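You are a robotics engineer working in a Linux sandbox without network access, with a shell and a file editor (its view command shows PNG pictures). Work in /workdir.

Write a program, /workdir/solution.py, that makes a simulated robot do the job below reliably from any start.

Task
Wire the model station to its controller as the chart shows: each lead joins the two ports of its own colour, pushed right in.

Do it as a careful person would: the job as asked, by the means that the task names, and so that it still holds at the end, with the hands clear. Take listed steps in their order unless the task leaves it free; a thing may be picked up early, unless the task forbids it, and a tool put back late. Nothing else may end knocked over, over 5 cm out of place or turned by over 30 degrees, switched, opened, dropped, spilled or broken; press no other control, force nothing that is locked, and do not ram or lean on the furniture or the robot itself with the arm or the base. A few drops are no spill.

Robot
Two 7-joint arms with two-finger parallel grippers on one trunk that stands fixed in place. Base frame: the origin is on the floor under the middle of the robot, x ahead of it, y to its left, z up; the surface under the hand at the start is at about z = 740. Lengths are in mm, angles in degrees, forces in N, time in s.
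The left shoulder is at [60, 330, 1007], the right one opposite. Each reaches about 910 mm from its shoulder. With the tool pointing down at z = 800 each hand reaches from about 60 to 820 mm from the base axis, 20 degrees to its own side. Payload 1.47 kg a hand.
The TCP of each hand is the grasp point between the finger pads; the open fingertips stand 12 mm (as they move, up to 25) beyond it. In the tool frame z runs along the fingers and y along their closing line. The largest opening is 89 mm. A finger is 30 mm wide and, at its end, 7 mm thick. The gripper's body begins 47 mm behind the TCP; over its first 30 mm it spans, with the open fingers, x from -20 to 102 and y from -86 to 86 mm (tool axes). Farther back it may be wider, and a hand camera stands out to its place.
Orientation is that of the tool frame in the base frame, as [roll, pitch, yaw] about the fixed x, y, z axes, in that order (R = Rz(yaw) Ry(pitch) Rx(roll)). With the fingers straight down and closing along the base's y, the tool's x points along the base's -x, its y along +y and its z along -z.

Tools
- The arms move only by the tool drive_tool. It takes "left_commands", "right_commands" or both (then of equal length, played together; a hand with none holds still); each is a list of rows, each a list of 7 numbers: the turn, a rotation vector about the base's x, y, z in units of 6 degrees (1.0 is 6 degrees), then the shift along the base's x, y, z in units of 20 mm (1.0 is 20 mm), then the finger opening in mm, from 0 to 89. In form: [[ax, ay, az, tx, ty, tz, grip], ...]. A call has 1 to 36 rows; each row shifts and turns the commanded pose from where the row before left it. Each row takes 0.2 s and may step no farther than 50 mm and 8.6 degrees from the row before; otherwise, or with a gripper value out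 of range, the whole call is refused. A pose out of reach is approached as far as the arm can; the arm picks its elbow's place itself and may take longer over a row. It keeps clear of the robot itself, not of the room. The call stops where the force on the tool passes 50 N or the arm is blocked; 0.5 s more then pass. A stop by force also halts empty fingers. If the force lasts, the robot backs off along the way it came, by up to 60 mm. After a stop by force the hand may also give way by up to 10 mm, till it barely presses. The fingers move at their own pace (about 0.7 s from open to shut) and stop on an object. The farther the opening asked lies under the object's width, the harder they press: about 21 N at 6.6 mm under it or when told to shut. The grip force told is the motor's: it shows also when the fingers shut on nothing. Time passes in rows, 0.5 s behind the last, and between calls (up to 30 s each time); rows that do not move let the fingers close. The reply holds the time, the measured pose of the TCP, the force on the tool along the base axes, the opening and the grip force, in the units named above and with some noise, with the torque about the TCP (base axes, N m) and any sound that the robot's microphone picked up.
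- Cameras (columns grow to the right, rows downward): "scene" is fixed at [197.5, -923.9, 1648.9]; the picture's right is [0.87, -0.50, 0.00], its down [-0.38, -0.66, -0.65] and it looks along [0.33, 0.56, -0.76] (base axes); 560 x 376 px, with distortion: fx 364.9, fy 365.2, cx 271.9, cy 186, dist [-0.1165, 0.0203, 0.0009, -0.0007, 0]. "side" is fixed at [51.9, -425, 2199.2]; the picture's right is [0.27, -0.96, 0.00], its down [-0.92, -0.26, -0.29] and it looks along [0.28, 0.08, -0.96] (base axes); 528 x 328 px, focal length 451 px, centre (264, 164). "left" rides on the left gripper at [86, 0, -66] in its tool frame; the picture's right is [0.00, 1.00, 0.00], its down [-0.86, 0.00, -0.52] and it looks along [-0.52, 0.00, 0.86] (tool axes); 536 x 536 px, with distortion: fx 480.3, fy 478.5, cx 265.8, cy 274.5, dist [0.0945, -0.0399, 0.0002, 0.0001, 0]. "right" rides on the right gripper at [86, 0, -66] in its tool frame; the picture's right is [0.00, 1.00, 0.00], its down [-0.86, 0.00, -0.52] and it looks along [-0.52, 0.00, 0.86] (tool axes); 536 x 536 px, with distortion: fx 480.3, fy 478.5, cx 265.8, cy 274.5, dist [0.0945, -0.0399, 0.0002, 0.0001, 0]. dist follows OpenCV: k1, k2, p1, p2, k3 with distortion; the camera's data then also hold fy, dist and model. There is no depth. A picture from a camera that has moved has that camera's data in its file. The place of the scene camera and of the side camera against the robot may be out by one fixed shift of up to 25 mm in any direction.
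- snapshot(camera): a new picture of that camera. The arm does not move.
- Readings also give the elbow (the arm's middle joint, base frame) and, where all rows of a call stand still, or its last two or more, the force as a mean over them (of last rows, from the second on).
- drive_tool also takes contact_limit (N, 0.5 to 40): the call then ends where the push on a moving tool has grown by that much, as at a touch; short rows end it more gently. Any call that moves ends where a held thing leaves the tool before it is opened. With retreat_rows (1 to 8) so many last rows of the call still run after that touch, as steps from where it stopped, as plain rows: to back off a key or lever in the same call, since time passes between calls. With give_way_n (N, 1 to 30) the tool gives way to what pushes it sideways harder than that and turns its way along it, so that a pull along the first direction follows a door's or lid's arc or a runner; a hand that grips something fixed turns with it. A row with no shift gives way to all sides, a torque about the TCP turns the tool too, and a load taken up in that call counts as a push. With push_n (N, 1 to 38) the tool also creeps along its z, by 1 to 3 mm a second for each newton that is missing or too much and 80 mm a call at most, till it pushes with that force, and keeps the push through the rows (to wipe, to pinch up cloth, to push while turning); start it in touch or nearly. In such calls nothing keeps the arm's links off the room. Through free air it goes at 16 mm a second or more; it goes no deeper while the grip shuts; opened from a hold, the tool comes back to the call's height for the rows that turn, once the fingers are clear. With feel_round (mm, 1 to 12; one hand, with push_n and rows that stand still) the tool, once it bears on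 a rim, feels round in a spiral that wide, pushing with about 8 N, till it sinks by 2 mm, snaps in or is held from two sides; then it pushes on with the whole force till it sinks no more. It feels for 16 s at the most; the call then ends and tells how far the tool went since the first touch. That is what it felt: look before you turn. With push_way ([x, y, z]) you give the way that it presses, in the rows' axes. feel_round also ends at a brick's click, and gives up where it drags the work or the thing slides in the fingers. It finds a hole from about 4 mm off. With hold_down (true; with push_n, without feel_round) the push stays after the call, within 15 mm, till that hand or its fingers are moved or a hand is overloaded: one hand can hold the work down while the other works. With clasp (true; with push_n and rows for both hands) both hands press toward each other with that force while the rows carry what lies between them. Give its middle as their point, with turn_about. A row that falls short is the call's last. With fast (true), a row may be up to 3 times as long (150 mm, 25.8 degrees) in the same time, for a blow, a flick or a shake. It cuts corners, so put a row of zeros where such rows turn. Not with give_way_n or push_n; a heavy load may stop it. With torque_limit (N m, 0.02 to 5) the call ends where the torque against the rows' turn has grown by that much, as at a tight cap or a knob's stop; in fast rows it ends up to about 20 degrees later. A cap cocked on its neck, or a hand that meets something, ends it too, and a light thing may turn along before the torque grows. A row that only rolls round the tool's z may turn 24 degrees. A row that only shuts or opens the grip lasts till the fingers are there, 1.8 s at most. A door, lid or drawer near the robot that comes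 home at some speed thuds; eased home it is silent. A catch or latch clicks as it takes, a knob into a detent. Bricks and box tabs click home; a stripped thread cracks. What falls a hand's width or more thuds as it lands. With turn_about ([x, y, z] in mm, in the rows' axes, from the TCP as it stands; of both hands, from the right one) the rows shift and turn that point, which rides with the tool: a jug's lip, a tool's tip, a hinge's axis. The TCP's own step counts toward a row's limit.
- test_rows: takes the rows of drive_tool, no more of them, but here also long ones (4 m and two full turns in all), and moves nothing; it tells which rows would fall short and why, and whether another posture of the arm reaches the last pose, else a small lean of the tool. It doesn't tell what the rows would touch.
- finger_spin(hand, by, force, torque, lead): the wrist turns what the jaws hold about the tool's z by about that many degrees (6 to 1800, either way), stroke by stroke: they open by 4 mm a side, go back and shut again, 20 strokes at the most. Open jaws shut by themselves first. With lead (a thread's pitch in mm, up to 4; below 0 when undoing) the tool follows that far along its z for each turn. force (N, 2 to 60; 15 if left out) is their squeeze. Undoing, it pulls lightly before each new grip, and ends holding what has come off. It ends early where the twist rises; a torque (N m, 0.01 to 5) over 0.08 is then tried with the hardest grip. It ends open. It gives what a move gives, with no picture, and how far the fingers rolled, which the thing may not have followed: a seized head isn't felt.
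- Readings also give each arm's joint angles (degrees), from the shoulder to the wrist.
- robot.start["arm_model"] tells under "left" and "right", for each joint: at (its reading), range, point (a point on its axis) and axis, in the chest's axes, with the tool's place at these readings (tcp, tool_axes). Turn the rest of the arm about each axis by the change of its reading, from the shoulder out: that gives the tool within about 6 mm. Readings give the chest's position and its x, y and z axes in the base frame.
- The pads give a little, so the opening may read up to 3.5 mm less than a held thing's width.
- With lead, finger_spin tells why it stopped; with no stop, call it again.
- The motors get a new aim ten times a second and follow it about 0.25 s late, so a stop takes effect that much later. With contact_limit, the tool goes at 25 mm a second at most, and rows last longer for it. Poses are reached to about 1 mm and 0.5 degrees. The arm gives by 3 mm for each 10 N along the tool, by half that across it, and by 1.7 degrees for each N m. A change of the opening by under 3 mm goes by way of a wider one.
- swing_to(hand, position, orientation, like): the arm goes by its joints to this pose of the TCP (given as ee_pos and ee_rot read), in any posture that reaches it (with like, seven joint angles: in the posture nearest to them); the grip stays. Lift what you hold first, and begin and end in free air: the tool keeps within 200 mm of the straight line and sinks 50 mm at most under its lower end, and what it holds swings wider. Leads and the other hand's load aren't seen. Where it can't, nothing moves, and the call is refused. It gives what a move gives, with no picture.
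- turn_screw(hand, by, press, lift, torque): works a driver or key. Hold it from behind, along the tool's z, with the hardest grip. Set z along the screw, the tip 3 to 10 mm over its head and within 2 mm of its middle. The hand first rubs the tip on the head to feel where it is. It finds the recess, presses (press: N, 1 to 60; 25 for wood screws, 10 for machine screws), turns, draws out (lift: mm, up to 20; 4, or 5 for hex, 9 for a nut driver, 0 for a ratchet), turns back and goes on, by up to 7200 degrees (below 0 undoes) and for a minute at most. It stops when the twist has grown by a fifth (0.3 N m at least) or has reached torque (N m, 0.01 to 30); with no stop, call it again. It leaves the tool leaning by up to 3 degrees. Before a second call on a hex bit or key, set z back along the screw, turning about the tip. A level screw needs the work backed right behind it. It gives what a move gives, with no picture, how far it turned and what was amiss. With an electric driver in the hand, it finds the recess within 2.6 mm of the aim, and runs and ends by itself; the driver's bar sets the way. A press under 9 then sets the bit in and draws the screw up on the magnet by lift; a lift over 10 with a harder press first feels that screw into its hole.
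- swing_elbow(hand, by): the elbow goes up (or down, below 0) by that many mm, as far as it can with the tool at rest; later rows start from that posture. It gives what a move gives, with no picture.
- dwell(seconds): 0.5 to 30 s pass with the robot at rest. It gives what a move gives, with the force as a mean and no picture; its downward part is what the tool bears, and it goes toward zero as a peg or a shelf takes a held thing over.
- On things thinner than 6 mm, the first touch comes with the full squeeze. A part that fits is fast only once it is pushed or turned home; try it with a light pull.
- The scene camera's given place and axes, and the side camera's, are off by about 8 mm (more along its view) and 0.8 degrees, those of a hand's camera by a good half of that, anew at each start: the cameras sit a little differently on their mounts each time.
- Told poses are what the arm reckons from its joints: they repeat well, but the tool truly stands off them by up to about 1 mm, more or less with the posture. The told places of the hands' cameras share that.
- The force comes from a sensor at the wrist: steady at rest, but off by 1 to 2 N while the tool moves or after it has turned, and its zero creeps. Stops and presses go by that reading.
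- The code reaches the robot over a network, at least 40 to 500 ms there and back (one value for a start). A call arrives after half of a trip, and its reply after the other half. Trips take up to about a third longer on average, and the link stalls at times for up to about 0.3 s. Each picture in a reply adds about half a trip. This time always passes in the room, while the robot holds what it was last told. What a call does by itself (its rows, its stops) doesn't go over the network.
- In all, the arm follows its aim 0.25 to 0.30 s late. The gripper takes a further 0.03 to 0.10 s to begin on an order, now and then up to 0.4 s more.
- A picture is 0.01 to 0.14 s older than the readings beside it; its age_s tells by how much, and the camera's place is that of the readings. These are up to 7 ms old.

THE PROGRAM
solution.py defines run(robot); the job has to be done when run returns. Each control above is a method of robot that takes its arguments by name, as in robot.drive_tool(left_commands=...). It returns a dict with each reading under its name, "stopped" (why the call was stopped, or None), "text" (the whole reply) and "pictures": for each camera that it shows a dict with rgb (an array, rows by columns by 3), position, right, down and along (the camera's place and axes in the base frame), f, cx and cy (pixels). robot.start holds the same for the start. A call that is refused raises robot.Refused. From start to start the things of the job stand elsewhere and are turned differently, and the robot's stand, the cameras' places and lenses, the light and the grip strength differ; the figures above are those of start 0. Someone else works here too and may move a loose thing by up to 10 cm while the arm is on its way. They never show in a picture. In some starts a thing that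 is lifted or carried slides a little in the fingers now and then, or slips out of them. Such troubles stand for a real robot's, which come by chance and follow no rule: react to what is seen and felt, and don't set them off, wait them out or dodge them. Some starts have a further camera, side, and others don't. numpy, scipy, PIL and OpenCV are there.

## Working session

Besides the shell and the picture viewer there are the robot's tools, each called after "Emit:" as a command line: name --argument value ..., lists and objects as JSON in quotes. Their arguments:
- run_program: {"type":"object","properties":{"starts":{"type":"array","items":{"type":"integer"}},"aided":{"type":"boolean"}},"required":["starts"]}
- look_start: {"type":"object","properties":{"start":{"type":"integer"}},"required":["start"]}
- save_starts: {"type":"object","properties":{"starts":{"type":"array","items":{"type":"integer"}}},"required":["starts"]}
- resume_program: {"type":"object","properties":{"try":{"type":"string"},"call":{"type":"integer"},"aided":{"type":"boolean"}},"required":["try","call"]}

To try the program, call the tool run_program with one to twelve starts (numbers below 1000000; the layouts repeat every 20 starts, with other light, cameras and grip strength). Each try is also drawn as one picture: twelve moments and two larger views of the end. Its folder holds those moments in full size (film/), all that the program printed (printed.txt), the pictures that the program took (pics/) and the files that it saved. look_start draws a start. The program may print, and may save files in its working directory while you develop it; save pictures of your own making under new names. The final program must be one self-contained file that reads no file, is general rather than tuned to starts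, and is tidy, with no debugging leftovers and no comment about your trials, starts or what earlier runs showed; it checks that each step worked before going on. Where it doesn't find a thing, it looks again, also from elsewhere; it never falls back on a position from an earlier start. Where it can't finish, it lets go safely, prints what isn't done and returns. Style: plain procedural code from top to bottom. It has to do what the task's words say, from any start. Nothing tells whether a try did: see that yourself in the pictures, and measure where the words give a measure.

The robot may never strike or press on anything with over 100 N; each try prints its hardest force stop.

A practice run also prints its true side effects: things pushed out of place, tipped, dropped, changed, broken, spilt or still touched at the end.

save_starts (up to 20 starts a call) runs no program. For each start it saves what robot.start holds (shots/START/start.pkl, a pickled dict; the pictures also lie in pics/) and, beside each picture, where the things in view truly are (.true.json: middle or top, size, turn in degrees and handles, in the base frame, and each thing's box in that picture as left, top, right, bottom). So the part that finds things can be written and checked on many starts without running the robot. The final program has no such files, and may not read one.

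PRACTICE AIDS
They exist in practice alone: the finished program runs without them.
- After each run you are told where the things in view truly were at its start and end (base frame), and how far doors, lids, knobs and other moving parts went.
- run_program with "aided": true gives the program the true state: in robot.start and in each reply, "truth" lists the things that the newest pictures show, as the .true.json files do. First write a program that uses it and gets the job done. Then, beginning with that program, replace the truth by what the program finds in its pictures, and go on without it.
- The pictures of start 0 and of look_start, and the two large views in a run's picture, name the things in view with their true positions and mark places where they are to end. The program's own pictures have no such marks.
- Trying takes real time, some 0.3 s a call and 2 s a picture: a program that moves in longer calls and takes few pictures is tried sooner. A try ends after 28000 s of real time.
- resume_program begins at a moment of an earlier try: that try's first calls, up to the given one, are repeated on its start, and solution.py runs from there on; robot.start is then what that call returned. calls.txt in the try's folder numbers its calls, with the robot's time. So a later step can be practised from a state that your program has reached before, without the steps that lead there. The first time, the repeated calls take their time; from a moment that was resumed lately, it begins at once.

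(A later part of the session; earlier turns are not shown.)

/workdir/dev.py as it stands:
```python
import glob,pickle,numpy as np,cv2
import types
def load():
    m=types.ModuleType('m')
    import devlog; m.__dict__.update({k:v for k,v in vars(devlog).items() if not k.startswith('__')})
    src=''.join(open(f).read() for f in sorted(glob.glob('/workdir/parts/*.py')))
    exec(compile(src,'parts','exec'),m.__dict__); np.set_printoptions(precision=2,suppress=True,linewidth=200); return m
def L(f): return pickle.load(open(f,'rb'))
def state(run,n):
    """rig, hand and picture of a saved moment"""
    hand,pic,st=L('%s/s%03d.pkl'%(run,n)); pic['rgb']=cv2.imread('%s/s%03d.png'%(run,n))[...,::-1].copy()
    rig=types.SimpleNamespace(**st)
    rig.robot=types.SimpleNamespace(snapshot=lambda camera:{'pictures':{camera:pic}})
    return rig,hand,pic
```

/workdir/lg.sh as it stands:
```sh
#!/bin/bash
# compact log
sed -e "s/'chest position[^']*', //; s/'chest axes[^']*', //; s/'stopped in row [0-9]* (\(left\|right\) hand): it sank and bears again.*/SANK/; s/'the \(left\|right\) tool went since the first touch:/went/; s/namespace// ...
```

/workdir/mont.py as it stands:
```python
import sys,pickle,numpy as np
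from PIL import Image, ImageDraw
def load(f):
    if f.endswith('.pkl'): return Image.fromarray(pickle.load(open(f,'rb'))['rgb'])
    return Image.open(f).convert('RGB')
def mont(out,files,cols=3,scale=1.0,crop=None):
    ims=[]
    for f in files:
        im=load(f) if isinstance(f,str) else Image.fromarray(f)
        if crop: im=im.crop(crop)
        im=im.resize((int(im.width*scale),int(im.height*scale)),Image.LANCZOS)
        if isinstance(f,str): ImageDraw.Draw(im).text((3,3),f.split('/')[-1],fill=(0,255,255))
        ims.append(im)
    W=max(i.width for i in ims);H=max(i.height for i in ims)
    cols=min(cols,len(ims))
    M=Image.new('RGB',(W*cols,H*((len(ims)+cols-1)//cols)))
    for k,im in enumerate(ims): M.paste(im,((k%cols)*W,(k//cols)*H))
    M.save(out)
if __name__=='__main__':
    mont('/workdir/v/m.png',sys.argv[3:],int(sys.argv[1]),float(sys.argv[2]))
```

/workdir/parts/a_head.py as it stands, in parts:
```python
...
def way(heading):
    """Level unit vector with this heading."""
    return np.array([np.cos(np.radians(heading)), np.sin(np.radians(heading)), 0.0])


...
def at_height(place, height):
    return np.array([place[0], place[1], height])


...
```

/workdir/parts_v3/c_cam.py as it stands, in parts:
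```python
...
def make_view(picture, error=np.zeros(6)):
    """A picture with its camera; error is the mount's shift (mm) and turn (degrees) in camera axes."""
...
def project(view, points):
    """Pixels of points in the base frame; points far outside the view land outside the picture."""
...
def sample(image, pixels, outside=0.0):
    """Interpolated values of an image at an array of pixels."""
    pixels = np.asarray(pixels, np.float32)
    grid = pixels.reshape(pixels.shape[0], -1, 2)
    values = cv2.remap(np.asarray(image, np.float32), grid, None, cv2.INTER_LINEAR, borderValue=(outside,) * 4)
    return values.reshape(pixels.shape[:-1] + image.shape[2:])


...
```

View /workdir/runs/011_start1011/film.png

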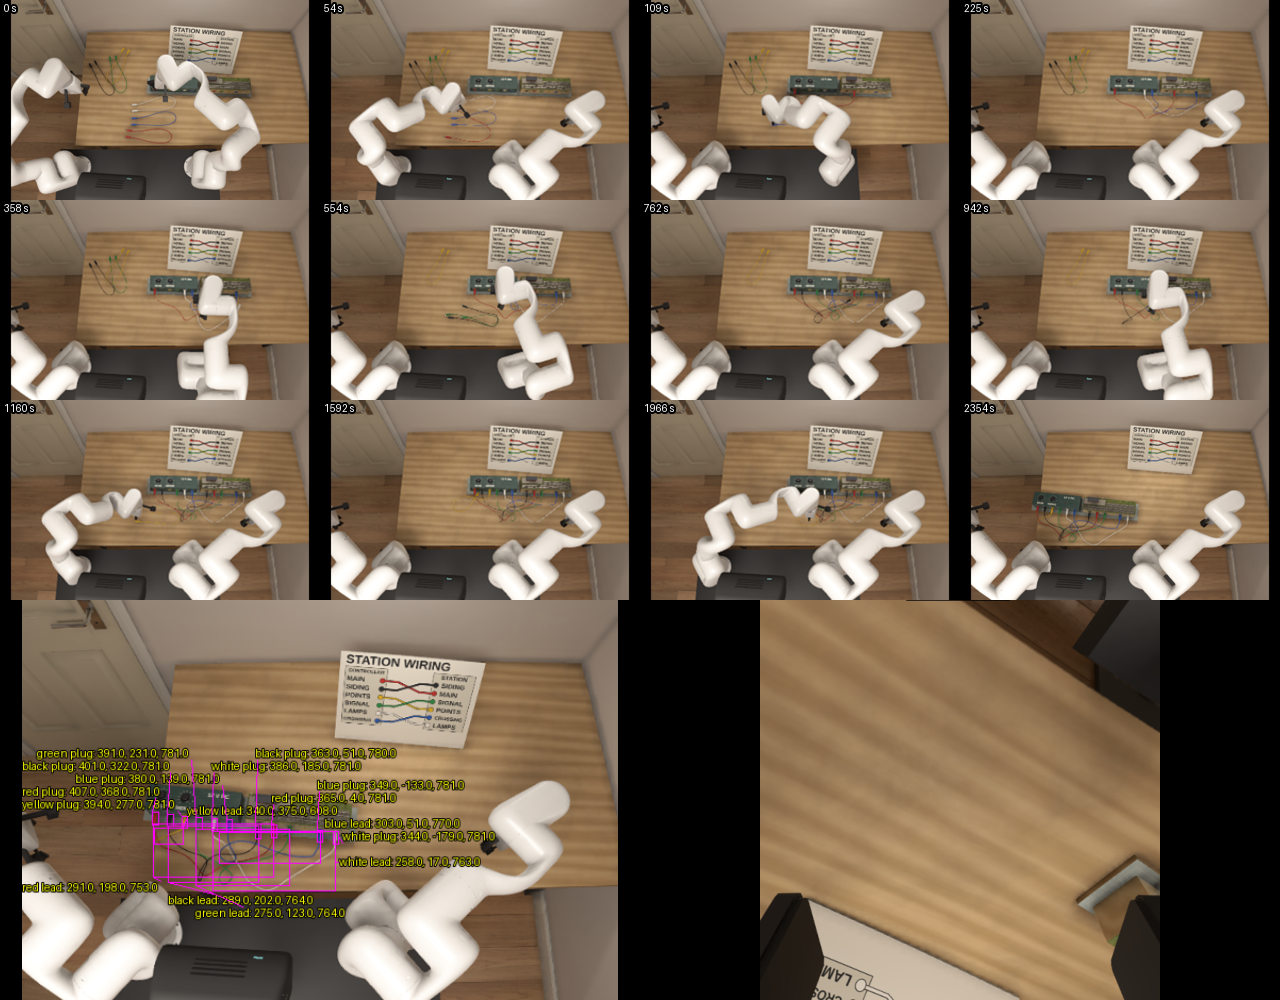

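```bash
cd /workdir && ./lg.sh runs/011_start1011 140 | sed 's/array//g' | awk -F'|' '$1>=885' | grep -v -E "search|plan " | cut -c1-130 | head -50; echo; ./lg.sh runs/011_start1012 140 | sed 's/array//g' | awk -F'|' '$1>=565' | grep -E "DROP|===|review|shifted|laid|pinched|feel|offset|pull" | cut -c1-60 | head -70 | tr '\n' ';'
```

```text
885|1886 REFUSED swing_to it found no way there; nothing moved {'position': ([ 250.,  560., 1080.]), 'like': ([ -50.,  -35.,    0.
904|1935 === round yellow 8
904|1935 take yellow (spot=namespace(place=([ 296.4, -155. ,  746. ]), heading=90.38462890673395, opening=24, end=0, distance=298.
911|1948    >> drive_tool ["stopped in row 19 (left hand): the force on the tool changed by as much as was asked
911|1952 touch [-0.1  0.2  0.2] 24
913|1954 pinched 2.0 [-0.   0.5  1.3]
916|1961 shifted True 2.0 [ 348.1 -186.2  815. ]
937|2006 === round yellow 9
937|2006 take yellow (spot=namespace(place=([ 296.4, -183. ,  746. ]), heading=277.64422558189153, opening=24, end=0, distance=263
944|2022    >> drive_tool ["stopped in row 19 (left hand): the force on the tool changed by as much as was asked
944|2026 touch [0.2 0.1 0.3] 24
946|2028 pinched 2.0 [0.4 0.2 1.3]
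949|2036 shifted True 2.0 [311.5 -94.8 815. ]
970|2086 === round yellow 10
970|2086 take yellow (spot=namespace(place=([375.7,   3.5, 746. ]), heading=207.14105186436728, opening=24, end=0, distance=254.49
977|2101    >> drive_tool ["stopped in row 7 (left hand): the force on the tool changed by as much as was asked
977|2104 touch [-0.7  0.2  0.1] 24
979|2105 pinched 2.4 [-0.9  0.1  1.3]
982|2112 shifted True 2.4 [372.6 -67.  815. ]
1003|2160 === round yellow 11
1003|2160 take yellow (spot=namespace(place=([ 350.7, -144.2,  746. ]), heading=-23.483744586427974, opening=24, end=1, distance=1
1010|2173    >> drive_tool ["stopped in row 19 (left hand): the force on the tool changed by as much as was asked
1010|2177 touch [-0.3  0.   0.3] 24
1012|2179 pinched 2.4 [-0.6 -0.1  1.5]
1018|2194    >> drive_tool ["stopped in row 12 (left hand): the force on the tool changed by as much as was asked
1018|2197 shifted False 2.4 [360.6 143.6 815. ]
1026|2213    >> drive_tool ["left hand out of reach, approached as far as the arm can: row 1 (row 1: the arm can't take that pose 
1027|2215    >> swing_to ['heard: thud']
1039|2250 === round yellow 12
1055|2292 === round yellow 13
1071|2336 === round yellow 14
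1079|2350 review False 0.0 2
1079|2350 END 11 {'red': 0, 'black': 0, 'yellow': 15, 'green': 0, 'white': 0, 'blue': 0}

565|1258 === round yellow 1;575|1276 port offset [-0.3  0.9  0. ];575|1276 DROP ('controller', 'yellow');599|1331 === round yellow 2;608|1354 port offset [0.1 0.8 0. ];611|1363 feel 16 short -1.9 [25.8  1.6  0.4] -1.0 True  [7.4;612|1364 pull gave 0.1 [ 4.6 -2.6 -2.3] 12.5;633|1416 === round yellow 0;642|1438 pinched 1.9 [1.5 1.4 1.4];645|1446 shifted True 1.9 [ 329.  -212.9  815. ];666|1502 === round yellow 1;675|1523 pinched 2.6 [-0.6 -0.2  1.6];678|1531 shifted True 2.6 [ 287.3 -185.4  815. ];699|1579 === round yellow 2;707|1595 pinched 2.9 [1.2 0.6 0.4];711|1607 shifted True 2.9 [381.6 -89.5 815. ];731|1661 === round yellow 3;740|1683 pinched 1.6 [-0.1 -0.   1.5];743|1691 shifted True 1.6 [ 345.3 -151.8  815. ];764|1745 === round yellow 4;766|1752 === round white 5;780|1790 pinched 4.5 [ 0.1 -0.2  1.3];784|1801 shifted False 4.5 [ 327.2 -183.   815. ];790|1815 === round white 6;799|1839 pinched 0.0 [ -3.5 -36.9   0.9];808|1852 pinched 1.3 [-0.3 -0.2  1.1];810|1857 shifted False 1.6 [ 349.  -211.7  815. ];831|1912 === round black 5;841|1930 port offset None;862|1977 review True 217.6 15;882|2029 === round white 7;891|2053 pinched 2.9 [-0.   0.2  1.5];893|2058 shifted False 2.9 [ 215.1 -303.2  815. ];899|2073 === round black 6;909|2092 port offset [-0.5  1.   0. ];912|2101 feel 16 short -0.7 [24.2  5.   1.3] -0.7 True  [7.4;913|2102 pull gave 0.1 [ 2.8 -0.4 -0.7] 12.5;928|2130 === round white 8;937|2151 pinched 4.5 [ 0.2 -0.6  1.3];938|2152 shifted False 4.5 [ 216.8 -211.   815. ];952|2182 === round white 9;960|2199 pinched 2.9 [ 0.7 -0.2  1.2];970|2229 shifted False 2.9 [192.  212.5 815. ];990|2278 === round yellow 5;998|2294 pinched 2.6 [-0.6  0.1  1.4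];1001|2302 shifted True 2.6 [225.2 249.9 815. ];1021|2350 === round yellow 6;1029|2366 pinched 2.6 [ 0.2 -0.1  1.2];1035|2382 shifted True 2.6 [261.   73.5 815. ];1055|2428 === round yellow 7;1064|2446 port offset [-0.3  0.9  0. ];1067|2461 feel 16 short 5.3 [18.3  4.2 -5.6] 0.0 False  [7.3;1068|2479 feel 20 short 4.0 [19.5  4.8 -5.5] -0.2 False  [1.;1083|2504 === round yellow 8;1092|2520 port offset [-1.2  0.9  0. ];1095|2528 feel 16 short -0.6 [24.   5.4  0.3] -0.4 True  [7.;1096|2530 pull gave 0.1 [ 4.5  1.6 -2.7] 12.2;1102|2537 === round white 10;1115|2566 pinched 2.9 [0.5 0.3 1.2];1117|2571 shifted False 2.9 [249.1 132.3 815. ];1138|2626 === round white 11;1149|2653 pinched 2.9 [-0.4 -0.3  1. ];1151|2657 shifted False 2.9 [223.5 157.7 815. ];1157|2672 === round white 12;1166|2688 port offset [-1.   1.1  0. ];1169|2697 feel 16 short -1.8 [25.2  5.7  0.3] -1.1 True  [7.;1170|2698 pull gave 0.1 [ 3.9  1.2 -2.3] 12.5;1182|2723 review False 0.0 20;
```

```bash
cd /workdir && ./lg.sh runs/011_start1011 260 | sed 's/array//g' | awk -F'|' '$1>=1016 && $1<=1030' | cut -c1-260; sed -n '1016,1030p' runs/011_start1011/calls.txt | tr '\n' ';'; echo; ./lg.sh runs/011_start1012 200 | sed 's/array//g' | awk -F'|' '$1>=740 && $1<=766' | cut -c1-200; A=runs/011_start1011; B=runs/011_start1012; ls $A/s10[12]?.png $B/s7[456]?.png | tr '\n' ' '
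```

```text
1018|2194    >> drive_tool ["stopped in row 12 (left hand): the force on the tool changed by as much as was asked
1018|2197 shifted False 2.4 [360.6 143.6 815. ]
1024|2210 search right []
1026|2213    >> drive_tool ["left hand out of reach, approached as far as the arm can: row 1 (row 1: the arm can't take that pose from this posture; short by 0.0 mm and 3.0 degree"]
1027|2215    >> swing_to ['heard: thud']
1028|2218 search left []
1016 2193.9 s drive_tool;1017 2197.2 s drive_tool;1018 2201.4 s drive_tool;1019 2202.9 s drive_tool;1020 2204.5 s drive_tool;1021 2208.2 s swing_to;1022 2210.2 s swing_to;1023 2210.3 s snapshot;1024 2212.8 s swing_to;1025 2215.4 s drive_tool;1026 2217.6 s swing_to;1027 2217.6 s snapshot;1028 2220.8 s swing_to;1029 2223.4 s swing_to;1030 2223.5 s snapshot;
740|1683 pinched 1.6 [-0.1 -0.   1.5]
743|1691 shifted True 1.6 [ 345.3 -151.8  815. ]
749|1702 search right []
753|1711 search left []
756|1718 search right []
758|1722 search right []
761|1733 search left []
764|1745 search right []
764|1745 === round yellow 4
766|1752 search right [('white', 4, [(347, -186, -88, 0.73, 2)])]
766|1752 === round white 5
766|1752 plan ('station', 'white') [ 347. -186.  746.] -88.0 (hand='right', start=272.0, end=3.4859932267737577)
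runs/011_start1011/s1024.png runs/011_start1011/s1028.png runs/011_start1012/s749.png runs/011_start1012/s753.png runs/011_start1012/s756.png runs/011_start1012/s758.png runs/011_start1012/s761.png runs/011_start1012/s764.png runs/011_start1012/s766.png runs/011_start1012/s768.png 
```

```bash
cd /workdir && A=runs/011_start1011; B=runs/011_start1012; python3 mont.py 5 0.62 $A/s1008.png $A/s1024.png $A/s1028.png $B/s737.png $B/s749.png $B/s753.png $B/s756.png $B/s758.png $B/s764.png $B/s766.png; ls $A/s100?.png $B/s73?.png | tr '\n' ' '; python3 - <<'EOF'
import sys; sys.path.insert(0,'/workdir')
from dev import *
for run,ns in (('runs/011_start1011',(1024,1028)),('runs/011_start1012',(749,753,756,758))):
    for n in ns:
        rig,hand,pic=state(run,n); print(run[-4:],n,hand,[(h,rig.now[h+'_width'],np.round(rig.now[h+'_ft_force']),np.round(rig.now[h+'_ee_pos'])) for h in ('left','right')])
EOF
```

```text
runs/011_start1011/s1000.png runs/011_start1011/s1003.png runs/011_start1011/s1008.png runs/011_start1012/s731.png runs/011_start1012/s736.png 1011 1024 right [('left', 24.0, array([  3., -11., -10.]), array([ 251.,  554., 1074.])), ('right', 88.8, array([ 0., -1.,  0.]), array([ 349., -286., 1050.]))]
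1011 1028 left [('left', 88.8, array([-0., -0.,  0.]), array([ 530.,  141., 1080.])), ('right', 88.8, array([ 0.,  0., -0.]), array([ 250., -560., 1080.]))]
1012 749 right [('left', 23.7, array([  5., -10., -12.]), array([ 249.,  556., 1072.])), ('right', 89.0, array([ 0., -0., -0.]), array([ 365., -230., 1020.]))]
1012 753 left [('left', 89.0, array([-1., -2.,  0.]), array([ 504.,  214., 1050.])), ('right', 89.0, array([-0., -1.,  1.]), array([ 250., -560., 1080.]))]
1012 756 right [('left', 89.0, array([ 0., -0.,  0.]), array([ 251.,  560., 1080.])), ('right', 89.0, array([-0., -0., -0.]), array([ 352.,  -21., 1020.]))]
1012 758 right [('left', 89.0, array([ 0., -0., -0.]), array([ 251.,  560., 1080.])), ('right', 89.0, array([-0., -0., -0.]), array([ 388., -600., 1020.]))]Traceback (most recent call last):
  File "/workdir/mont.py", line 20, in <module>
    mont('/workdir/v/m.png',sys.argv[3:],int(sys.argv[1]),float(sys.argv[2]))
    ~~~~^^^^^^^^^^^^^^^^^^^^^^^^^^^^^^^^^^^^^^^^^^^^^^^^^^^^^^^^^^^^^^^^^^^^^
  File "/workdir/mont.py", line 9, in mont
    im=load(f) if isinstance(f,str) else Image.fromarray(f)
       ~~~~^^^
  File "/workdir/mont.py", line 5, in load
    return Image.open(f).convert('RGB')
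           ~~~~~~~~~~^^^
    fp = builtins.open(filename, "rb")
FileNotFoundError: [Errno 2] No such file or directory: 'runs/011_start1012/s737.png'
```

View /workdir/v/m.png

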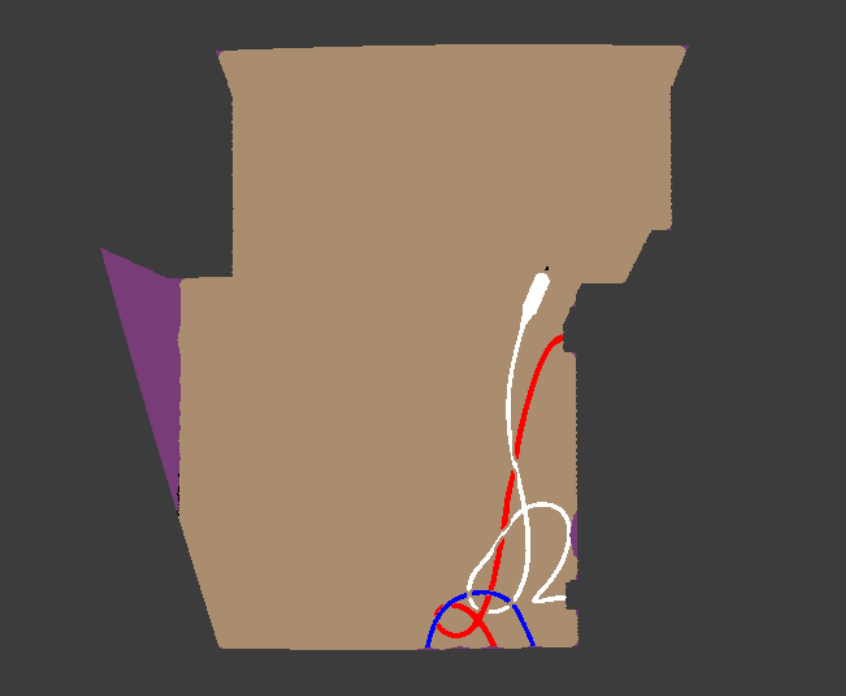

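```bash
cd /workdir && A=runs/011_start1011; B=runs/011_start1012; python3 mont.py 4 0.7 $A/s1003.png $A/s982.png $A/s1008.png $A/s1024.png $B/s736.png $B/s749.png $B/s753.png $B/s756.png 2>&1 | tail -1 ; ls $A/s98?.png | tr '\n' ' '; ./lg.sh $B 330 | sed 's/array//g'| awk -F'|' '$1>=731 && $1<=743' | cut -c1-330; sed -n '738,750p' $B/calls.txt | tr '\n' ';'
```

```text
FileNotFoundError: [Errno 2] No such file or directory: 'runs/011_start1011/s982.png'
runs/011_start1011/s988.png 731|1661 search right []
731|1661 === round yellow 3
731|1661 take yellow (spot=namespace(place=([ 297.2, -193.5,  746. ]), heading=142.8245119951639, opening=24, end=0, distance=290.3216457618706), hand='left', winding=142.8245119951639, tilt=-0.0) namespace(end=([ 345.3, -151.8,  815. ]))
738|1676    >> drive_tool ["stopped in row 19 (left hand): the force on the tool changed by as much as was asked
738|1681 touch [0.2 0.1 0.3] 24
740|1683 pinched 1.6 [-0.1 -0.   1.5]
743|1691 shifted True 1.6 [ 345.3 -151.8  815. ]
738 1681.0 s drive_tool;739 1682.0 s drive_tool;740 1683.2 s drive_tool;741 1686.0 s drive_tool;742 1688.4 s drive_tool;743 1690.8 s drive_tool;744 1693.3 s drive_tool;745 1694.5 s drive_tool;746 1696.3 s drive_tool;747 1700.1 s swing_to;748 1702.3 s swing_to;749 1702.6 s snapshot;750 1705.6 s swing_to;
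```

```bash
cd /workdir && A=runs/011_start1011; B=runs/011_start1012; python3 mont.py 4 0.7 $A/s988.png $A/s1008.png $A/s1024.png $A/s1028.png $B/s736.png $B/s749.png $B/s753.png $B/s756.png
```

```text
(no output)
```

View /workdir/v/m.png

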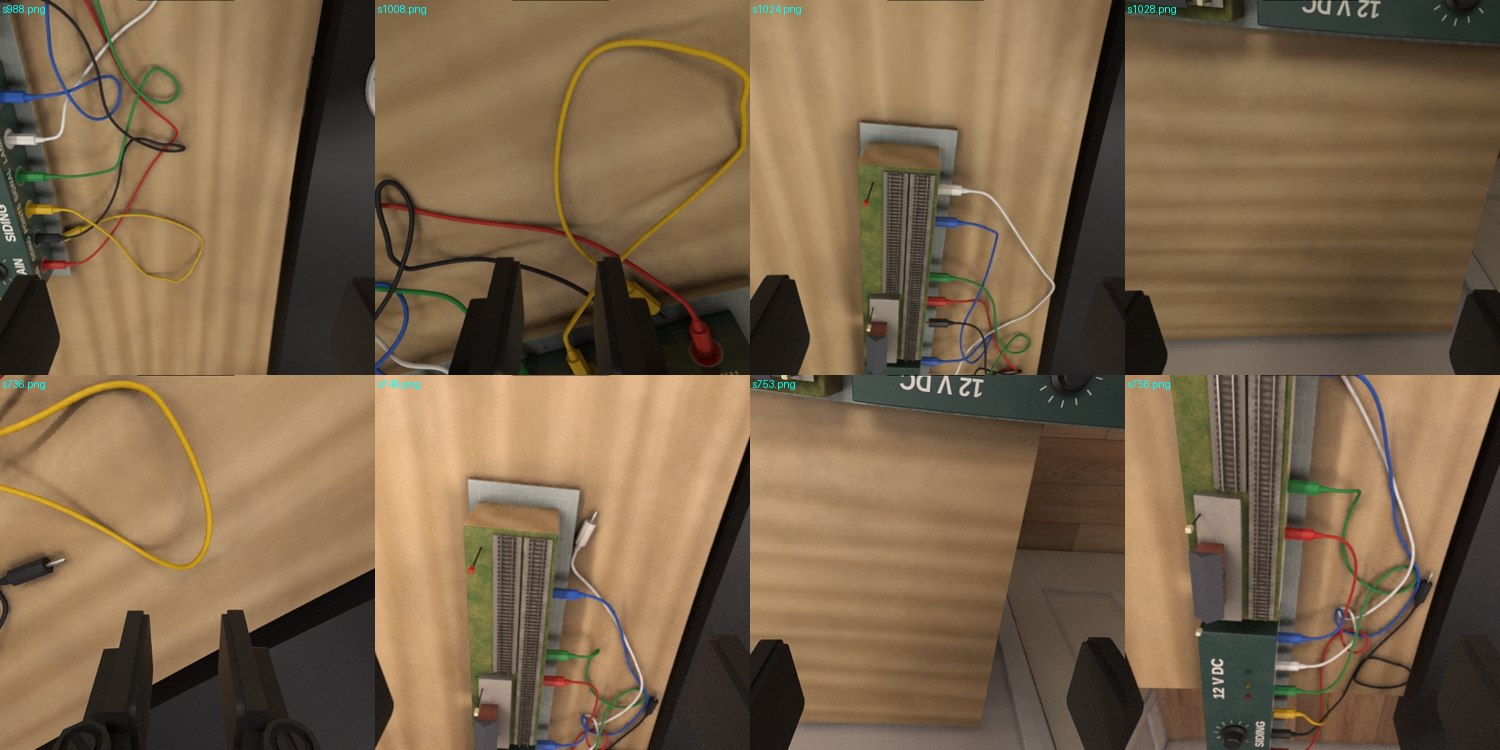

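```bash
cd /workdir; cat > t_l.py <<'EOF'
from dev import *
import re,sys
m=load(); ims=[]
for d in sorted(glob.glob(sys.argv[1])):
    ls=open(d+'/log.txt').read().split('\n')
    for i,l in enumerate(ls):
        if 'DROP' in l:
            key=eval(l[l.index('('):]); best=None
            for l2 in ls[i+1:]:
                if '===' in l2: break
                if ' search ' in l2:
                    n=int(l2.split('|')[0]); rig,hand,pic=state(d,n); v=m.make_view(pic,rig.errors[hand])
                    c=m.at_height(rig.ports[key].place,746)-60*m.way(rig.facing); px=m.project(v,c); e=np.linalg.norm(px-[268,230])
                    if best is None or e<best[0]: best=(e,v,c,n,rig)
            e,v,c,n,rig=best; g=np.mgrid[-170:170:0.9,-170:90:0.9]
            pts=c+g[1][...,None]*m.way(rig.facing)-g[0][...,None]*m.way(rig.facing+90)
            im=np.uint8(m.sample(v.rgb,m.project(v,pts)))[...,::-1].copy(); cv2.putText(im,'%s:%d %s'%(d[-4:],n,key[1]),(2,14),0,0.5,(255,255,0),1); ims.append(im)
ims+=[ims[0]*0]*(-len(ims)%6)
cv2.imwrite('v/m.png',np.vstack([np.hstack(ims[i:i+6]) for i in range(0,len(ims),6)]))
EOF
python3 t_l.py 'runs/011_start10??'; for s in 1014 1015; do ./lg.sh runs/011_start$s 150 | grep -E "DROP|===|shifted|laid|pinched" | sed -E 's/^([0-9]+)\|[0-9]+ /\1 /; s/=== round //; s/(pinched [0-9.]+).*/\1/; s/(shifted \w+).*/\1/' | tr '\n' ';'; echo; done
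```

```text
23 red 0;60 blue 0;77 pinched 12.1;80 shifted True;86 blue 1;103 pinched 12.4;106 shifted True;112 blue 2;150 white 0;177 DROP ('station', 'white');201 white 0;209 pinched 1.9;212 shifted True;226 white 1;249 black 0;257 pinched 2.5;269 laid True 2.5;274 black 1;301 DROP ('station', 'black');322 black 0;343 black 1;362 black 2;377 pinched 2.8;380 shifted True;401 black 3;420 black 4;429 pinched 1.6;436 shifted True;446 yellow 0;454 pinched 1.9;466 laid True 2.5;471 yellow 1;482 DROP ('controller', 'yellow');495 green 0;503 pinched 2.5;515 laid True 2.8;520 green 1;543 green 0;554 pinched 12.1;557 shifted True;563 green 1;597 yellow 2;632 yellow 0;644 pinched 1.9;647 shifted True;668 yellow 1;677 pinched 2.8;679 shifted True;700 yellow 2;709 pinched 1.9;712 shifted True;733 yellow 3;742 pinched 2.5;744 shifted True;765 yellow 4;774 pinched 1.9;778 shifted True;784 black 5;804 yellow 5;830 yellow 6;846 yellow 7;869 yellow 8;885 yellow 9;901 yellow 10;917 yellow 11;944 yellow 12;960 yellow 13;983 yellow 14;
23 red 0;60 blue 0;98 white 0;126 DROP ('station', 'white');150 white 0;158 pinched 1.7;165 shifted True;179 white 1;190 pinched 12.2;193 shifted True;207 white 2;229 black 0;237 pinched 2.4;249 laid True 2.4;255 black 1;282 DROP ('station', 'black');306 black 0;315 pinched 2.7;317 shifted True;338 black 1;347 pinched 1.7;350 shifted True;365 black 2;374 pinched 2.4;380 shifted True;401 black 3;425 green 0;433 pinched 2.7;445 laid True 2.7;451 green 1;493 yellow 0;501 pinched 2.7;514 laid True 2.7;520 yellow 1;530 DROP ('controller', 'yellow');554 yellow 2;589 yellow 0;598 pinched 2.7;601 shifted True;622 yellow 1;631 pinched 2.4;634 shifted True;640 yellow 2;648 pinched 1.7;649 shifted False;670 yellow 3;679 pinched 1.7;680 shifted False;686 yellow 4;694 pinched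 2.0;695 shifted False;701 yellow 5;709 pinched 0.0;718 pinched 2.0;720 shifted False;726 yellow 6;734 pinched 0.0;743 pinched 4.1;745 shifted False;766 yellow 7;775 pinched 2.4;777 shifted False;783 yellow 8;791 pinched 2.0;792 shifted False;798 yellow 9;806 pinched 2.0;807 shifted False;813 yellow 10;821 pinched 2.0;822 shifted False;843 yellow 11;852 pinched 2.0;854 shifted False;875 yellow 12;884 pinched 2.7;887 shifted True;893 yellow 13;901 pinched 2.7;903 shifted False;909 yellow 14;917 pinched 2.4;919 shifted False;
```

View /workdir/v/m.png

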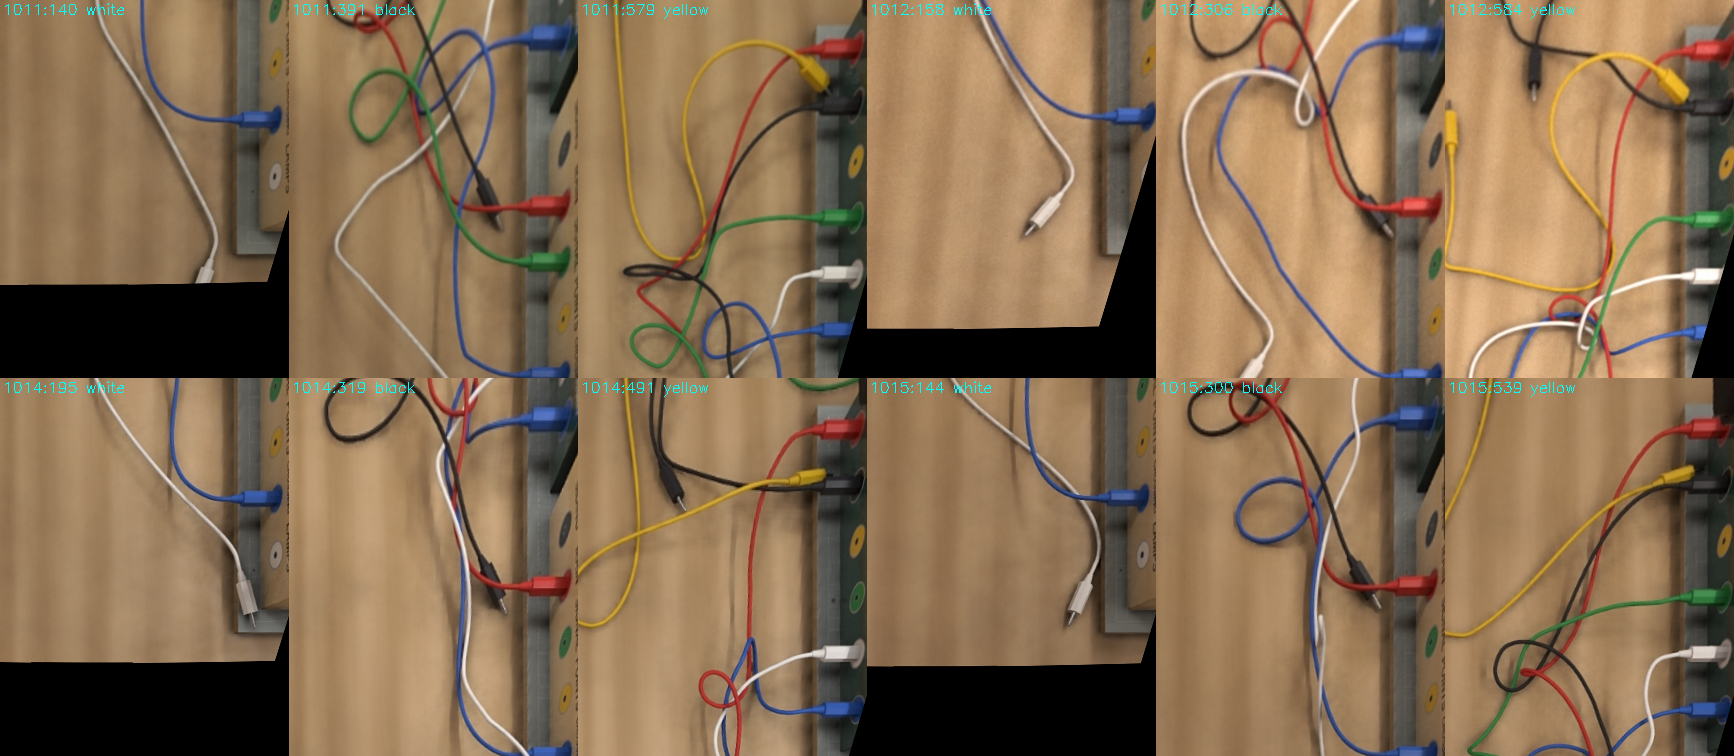

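```bash
cd /workdir && ls && wc -l parts/* && cat build.py
```

```text
__pycache__
build.py
cam.py
dev.py
dev_cfg.py
devlog.py
ed.py
lg.sh
lib0.py
mont.py
parts
parts_v2
parts_v3
pics
ports.pkl
probe1.py
runs
shots
solution.py
start0
t_a.py
t_b.py
t_c.py
t_col.py
t_col2.py
t_d.py
t_e.py
t_f.py
t_fing.py
t_g.py
t_h.py
t_held.py
t_i.py
t_ik.py
t_j.py
t_k.py
t_l.py
t_leads.py
t_mount.py
t_ports.py
t_prof.py
t_tint.py
truth.py
v
   68 parts/a_head.py
  170 parts/b_move.py
  107 parts/c_cam.py
  161 parts/d_ports.py
  221 parts/e_leads.py
  186 parts/f_look.py
  430 parts/g_act.py
   52 parts/h_run.py
 1395 total
import glob,sys
src=''.join(open(f).read() for f in sorted(glob.glob('/workdir/parts/*.py')))
if 'final' in sys.argv:
    src=''.join(l for l in src.splitlines(True) if not l.rstrip().endswith('# dev'))
else:
    src=src.replace('\nHANDS = ','\nimport sys; sys.path.insert(0,"/workdir"); from devlog import *\nHANDS = ',1)
open('/workdir/solution.py','w').write(src)
```

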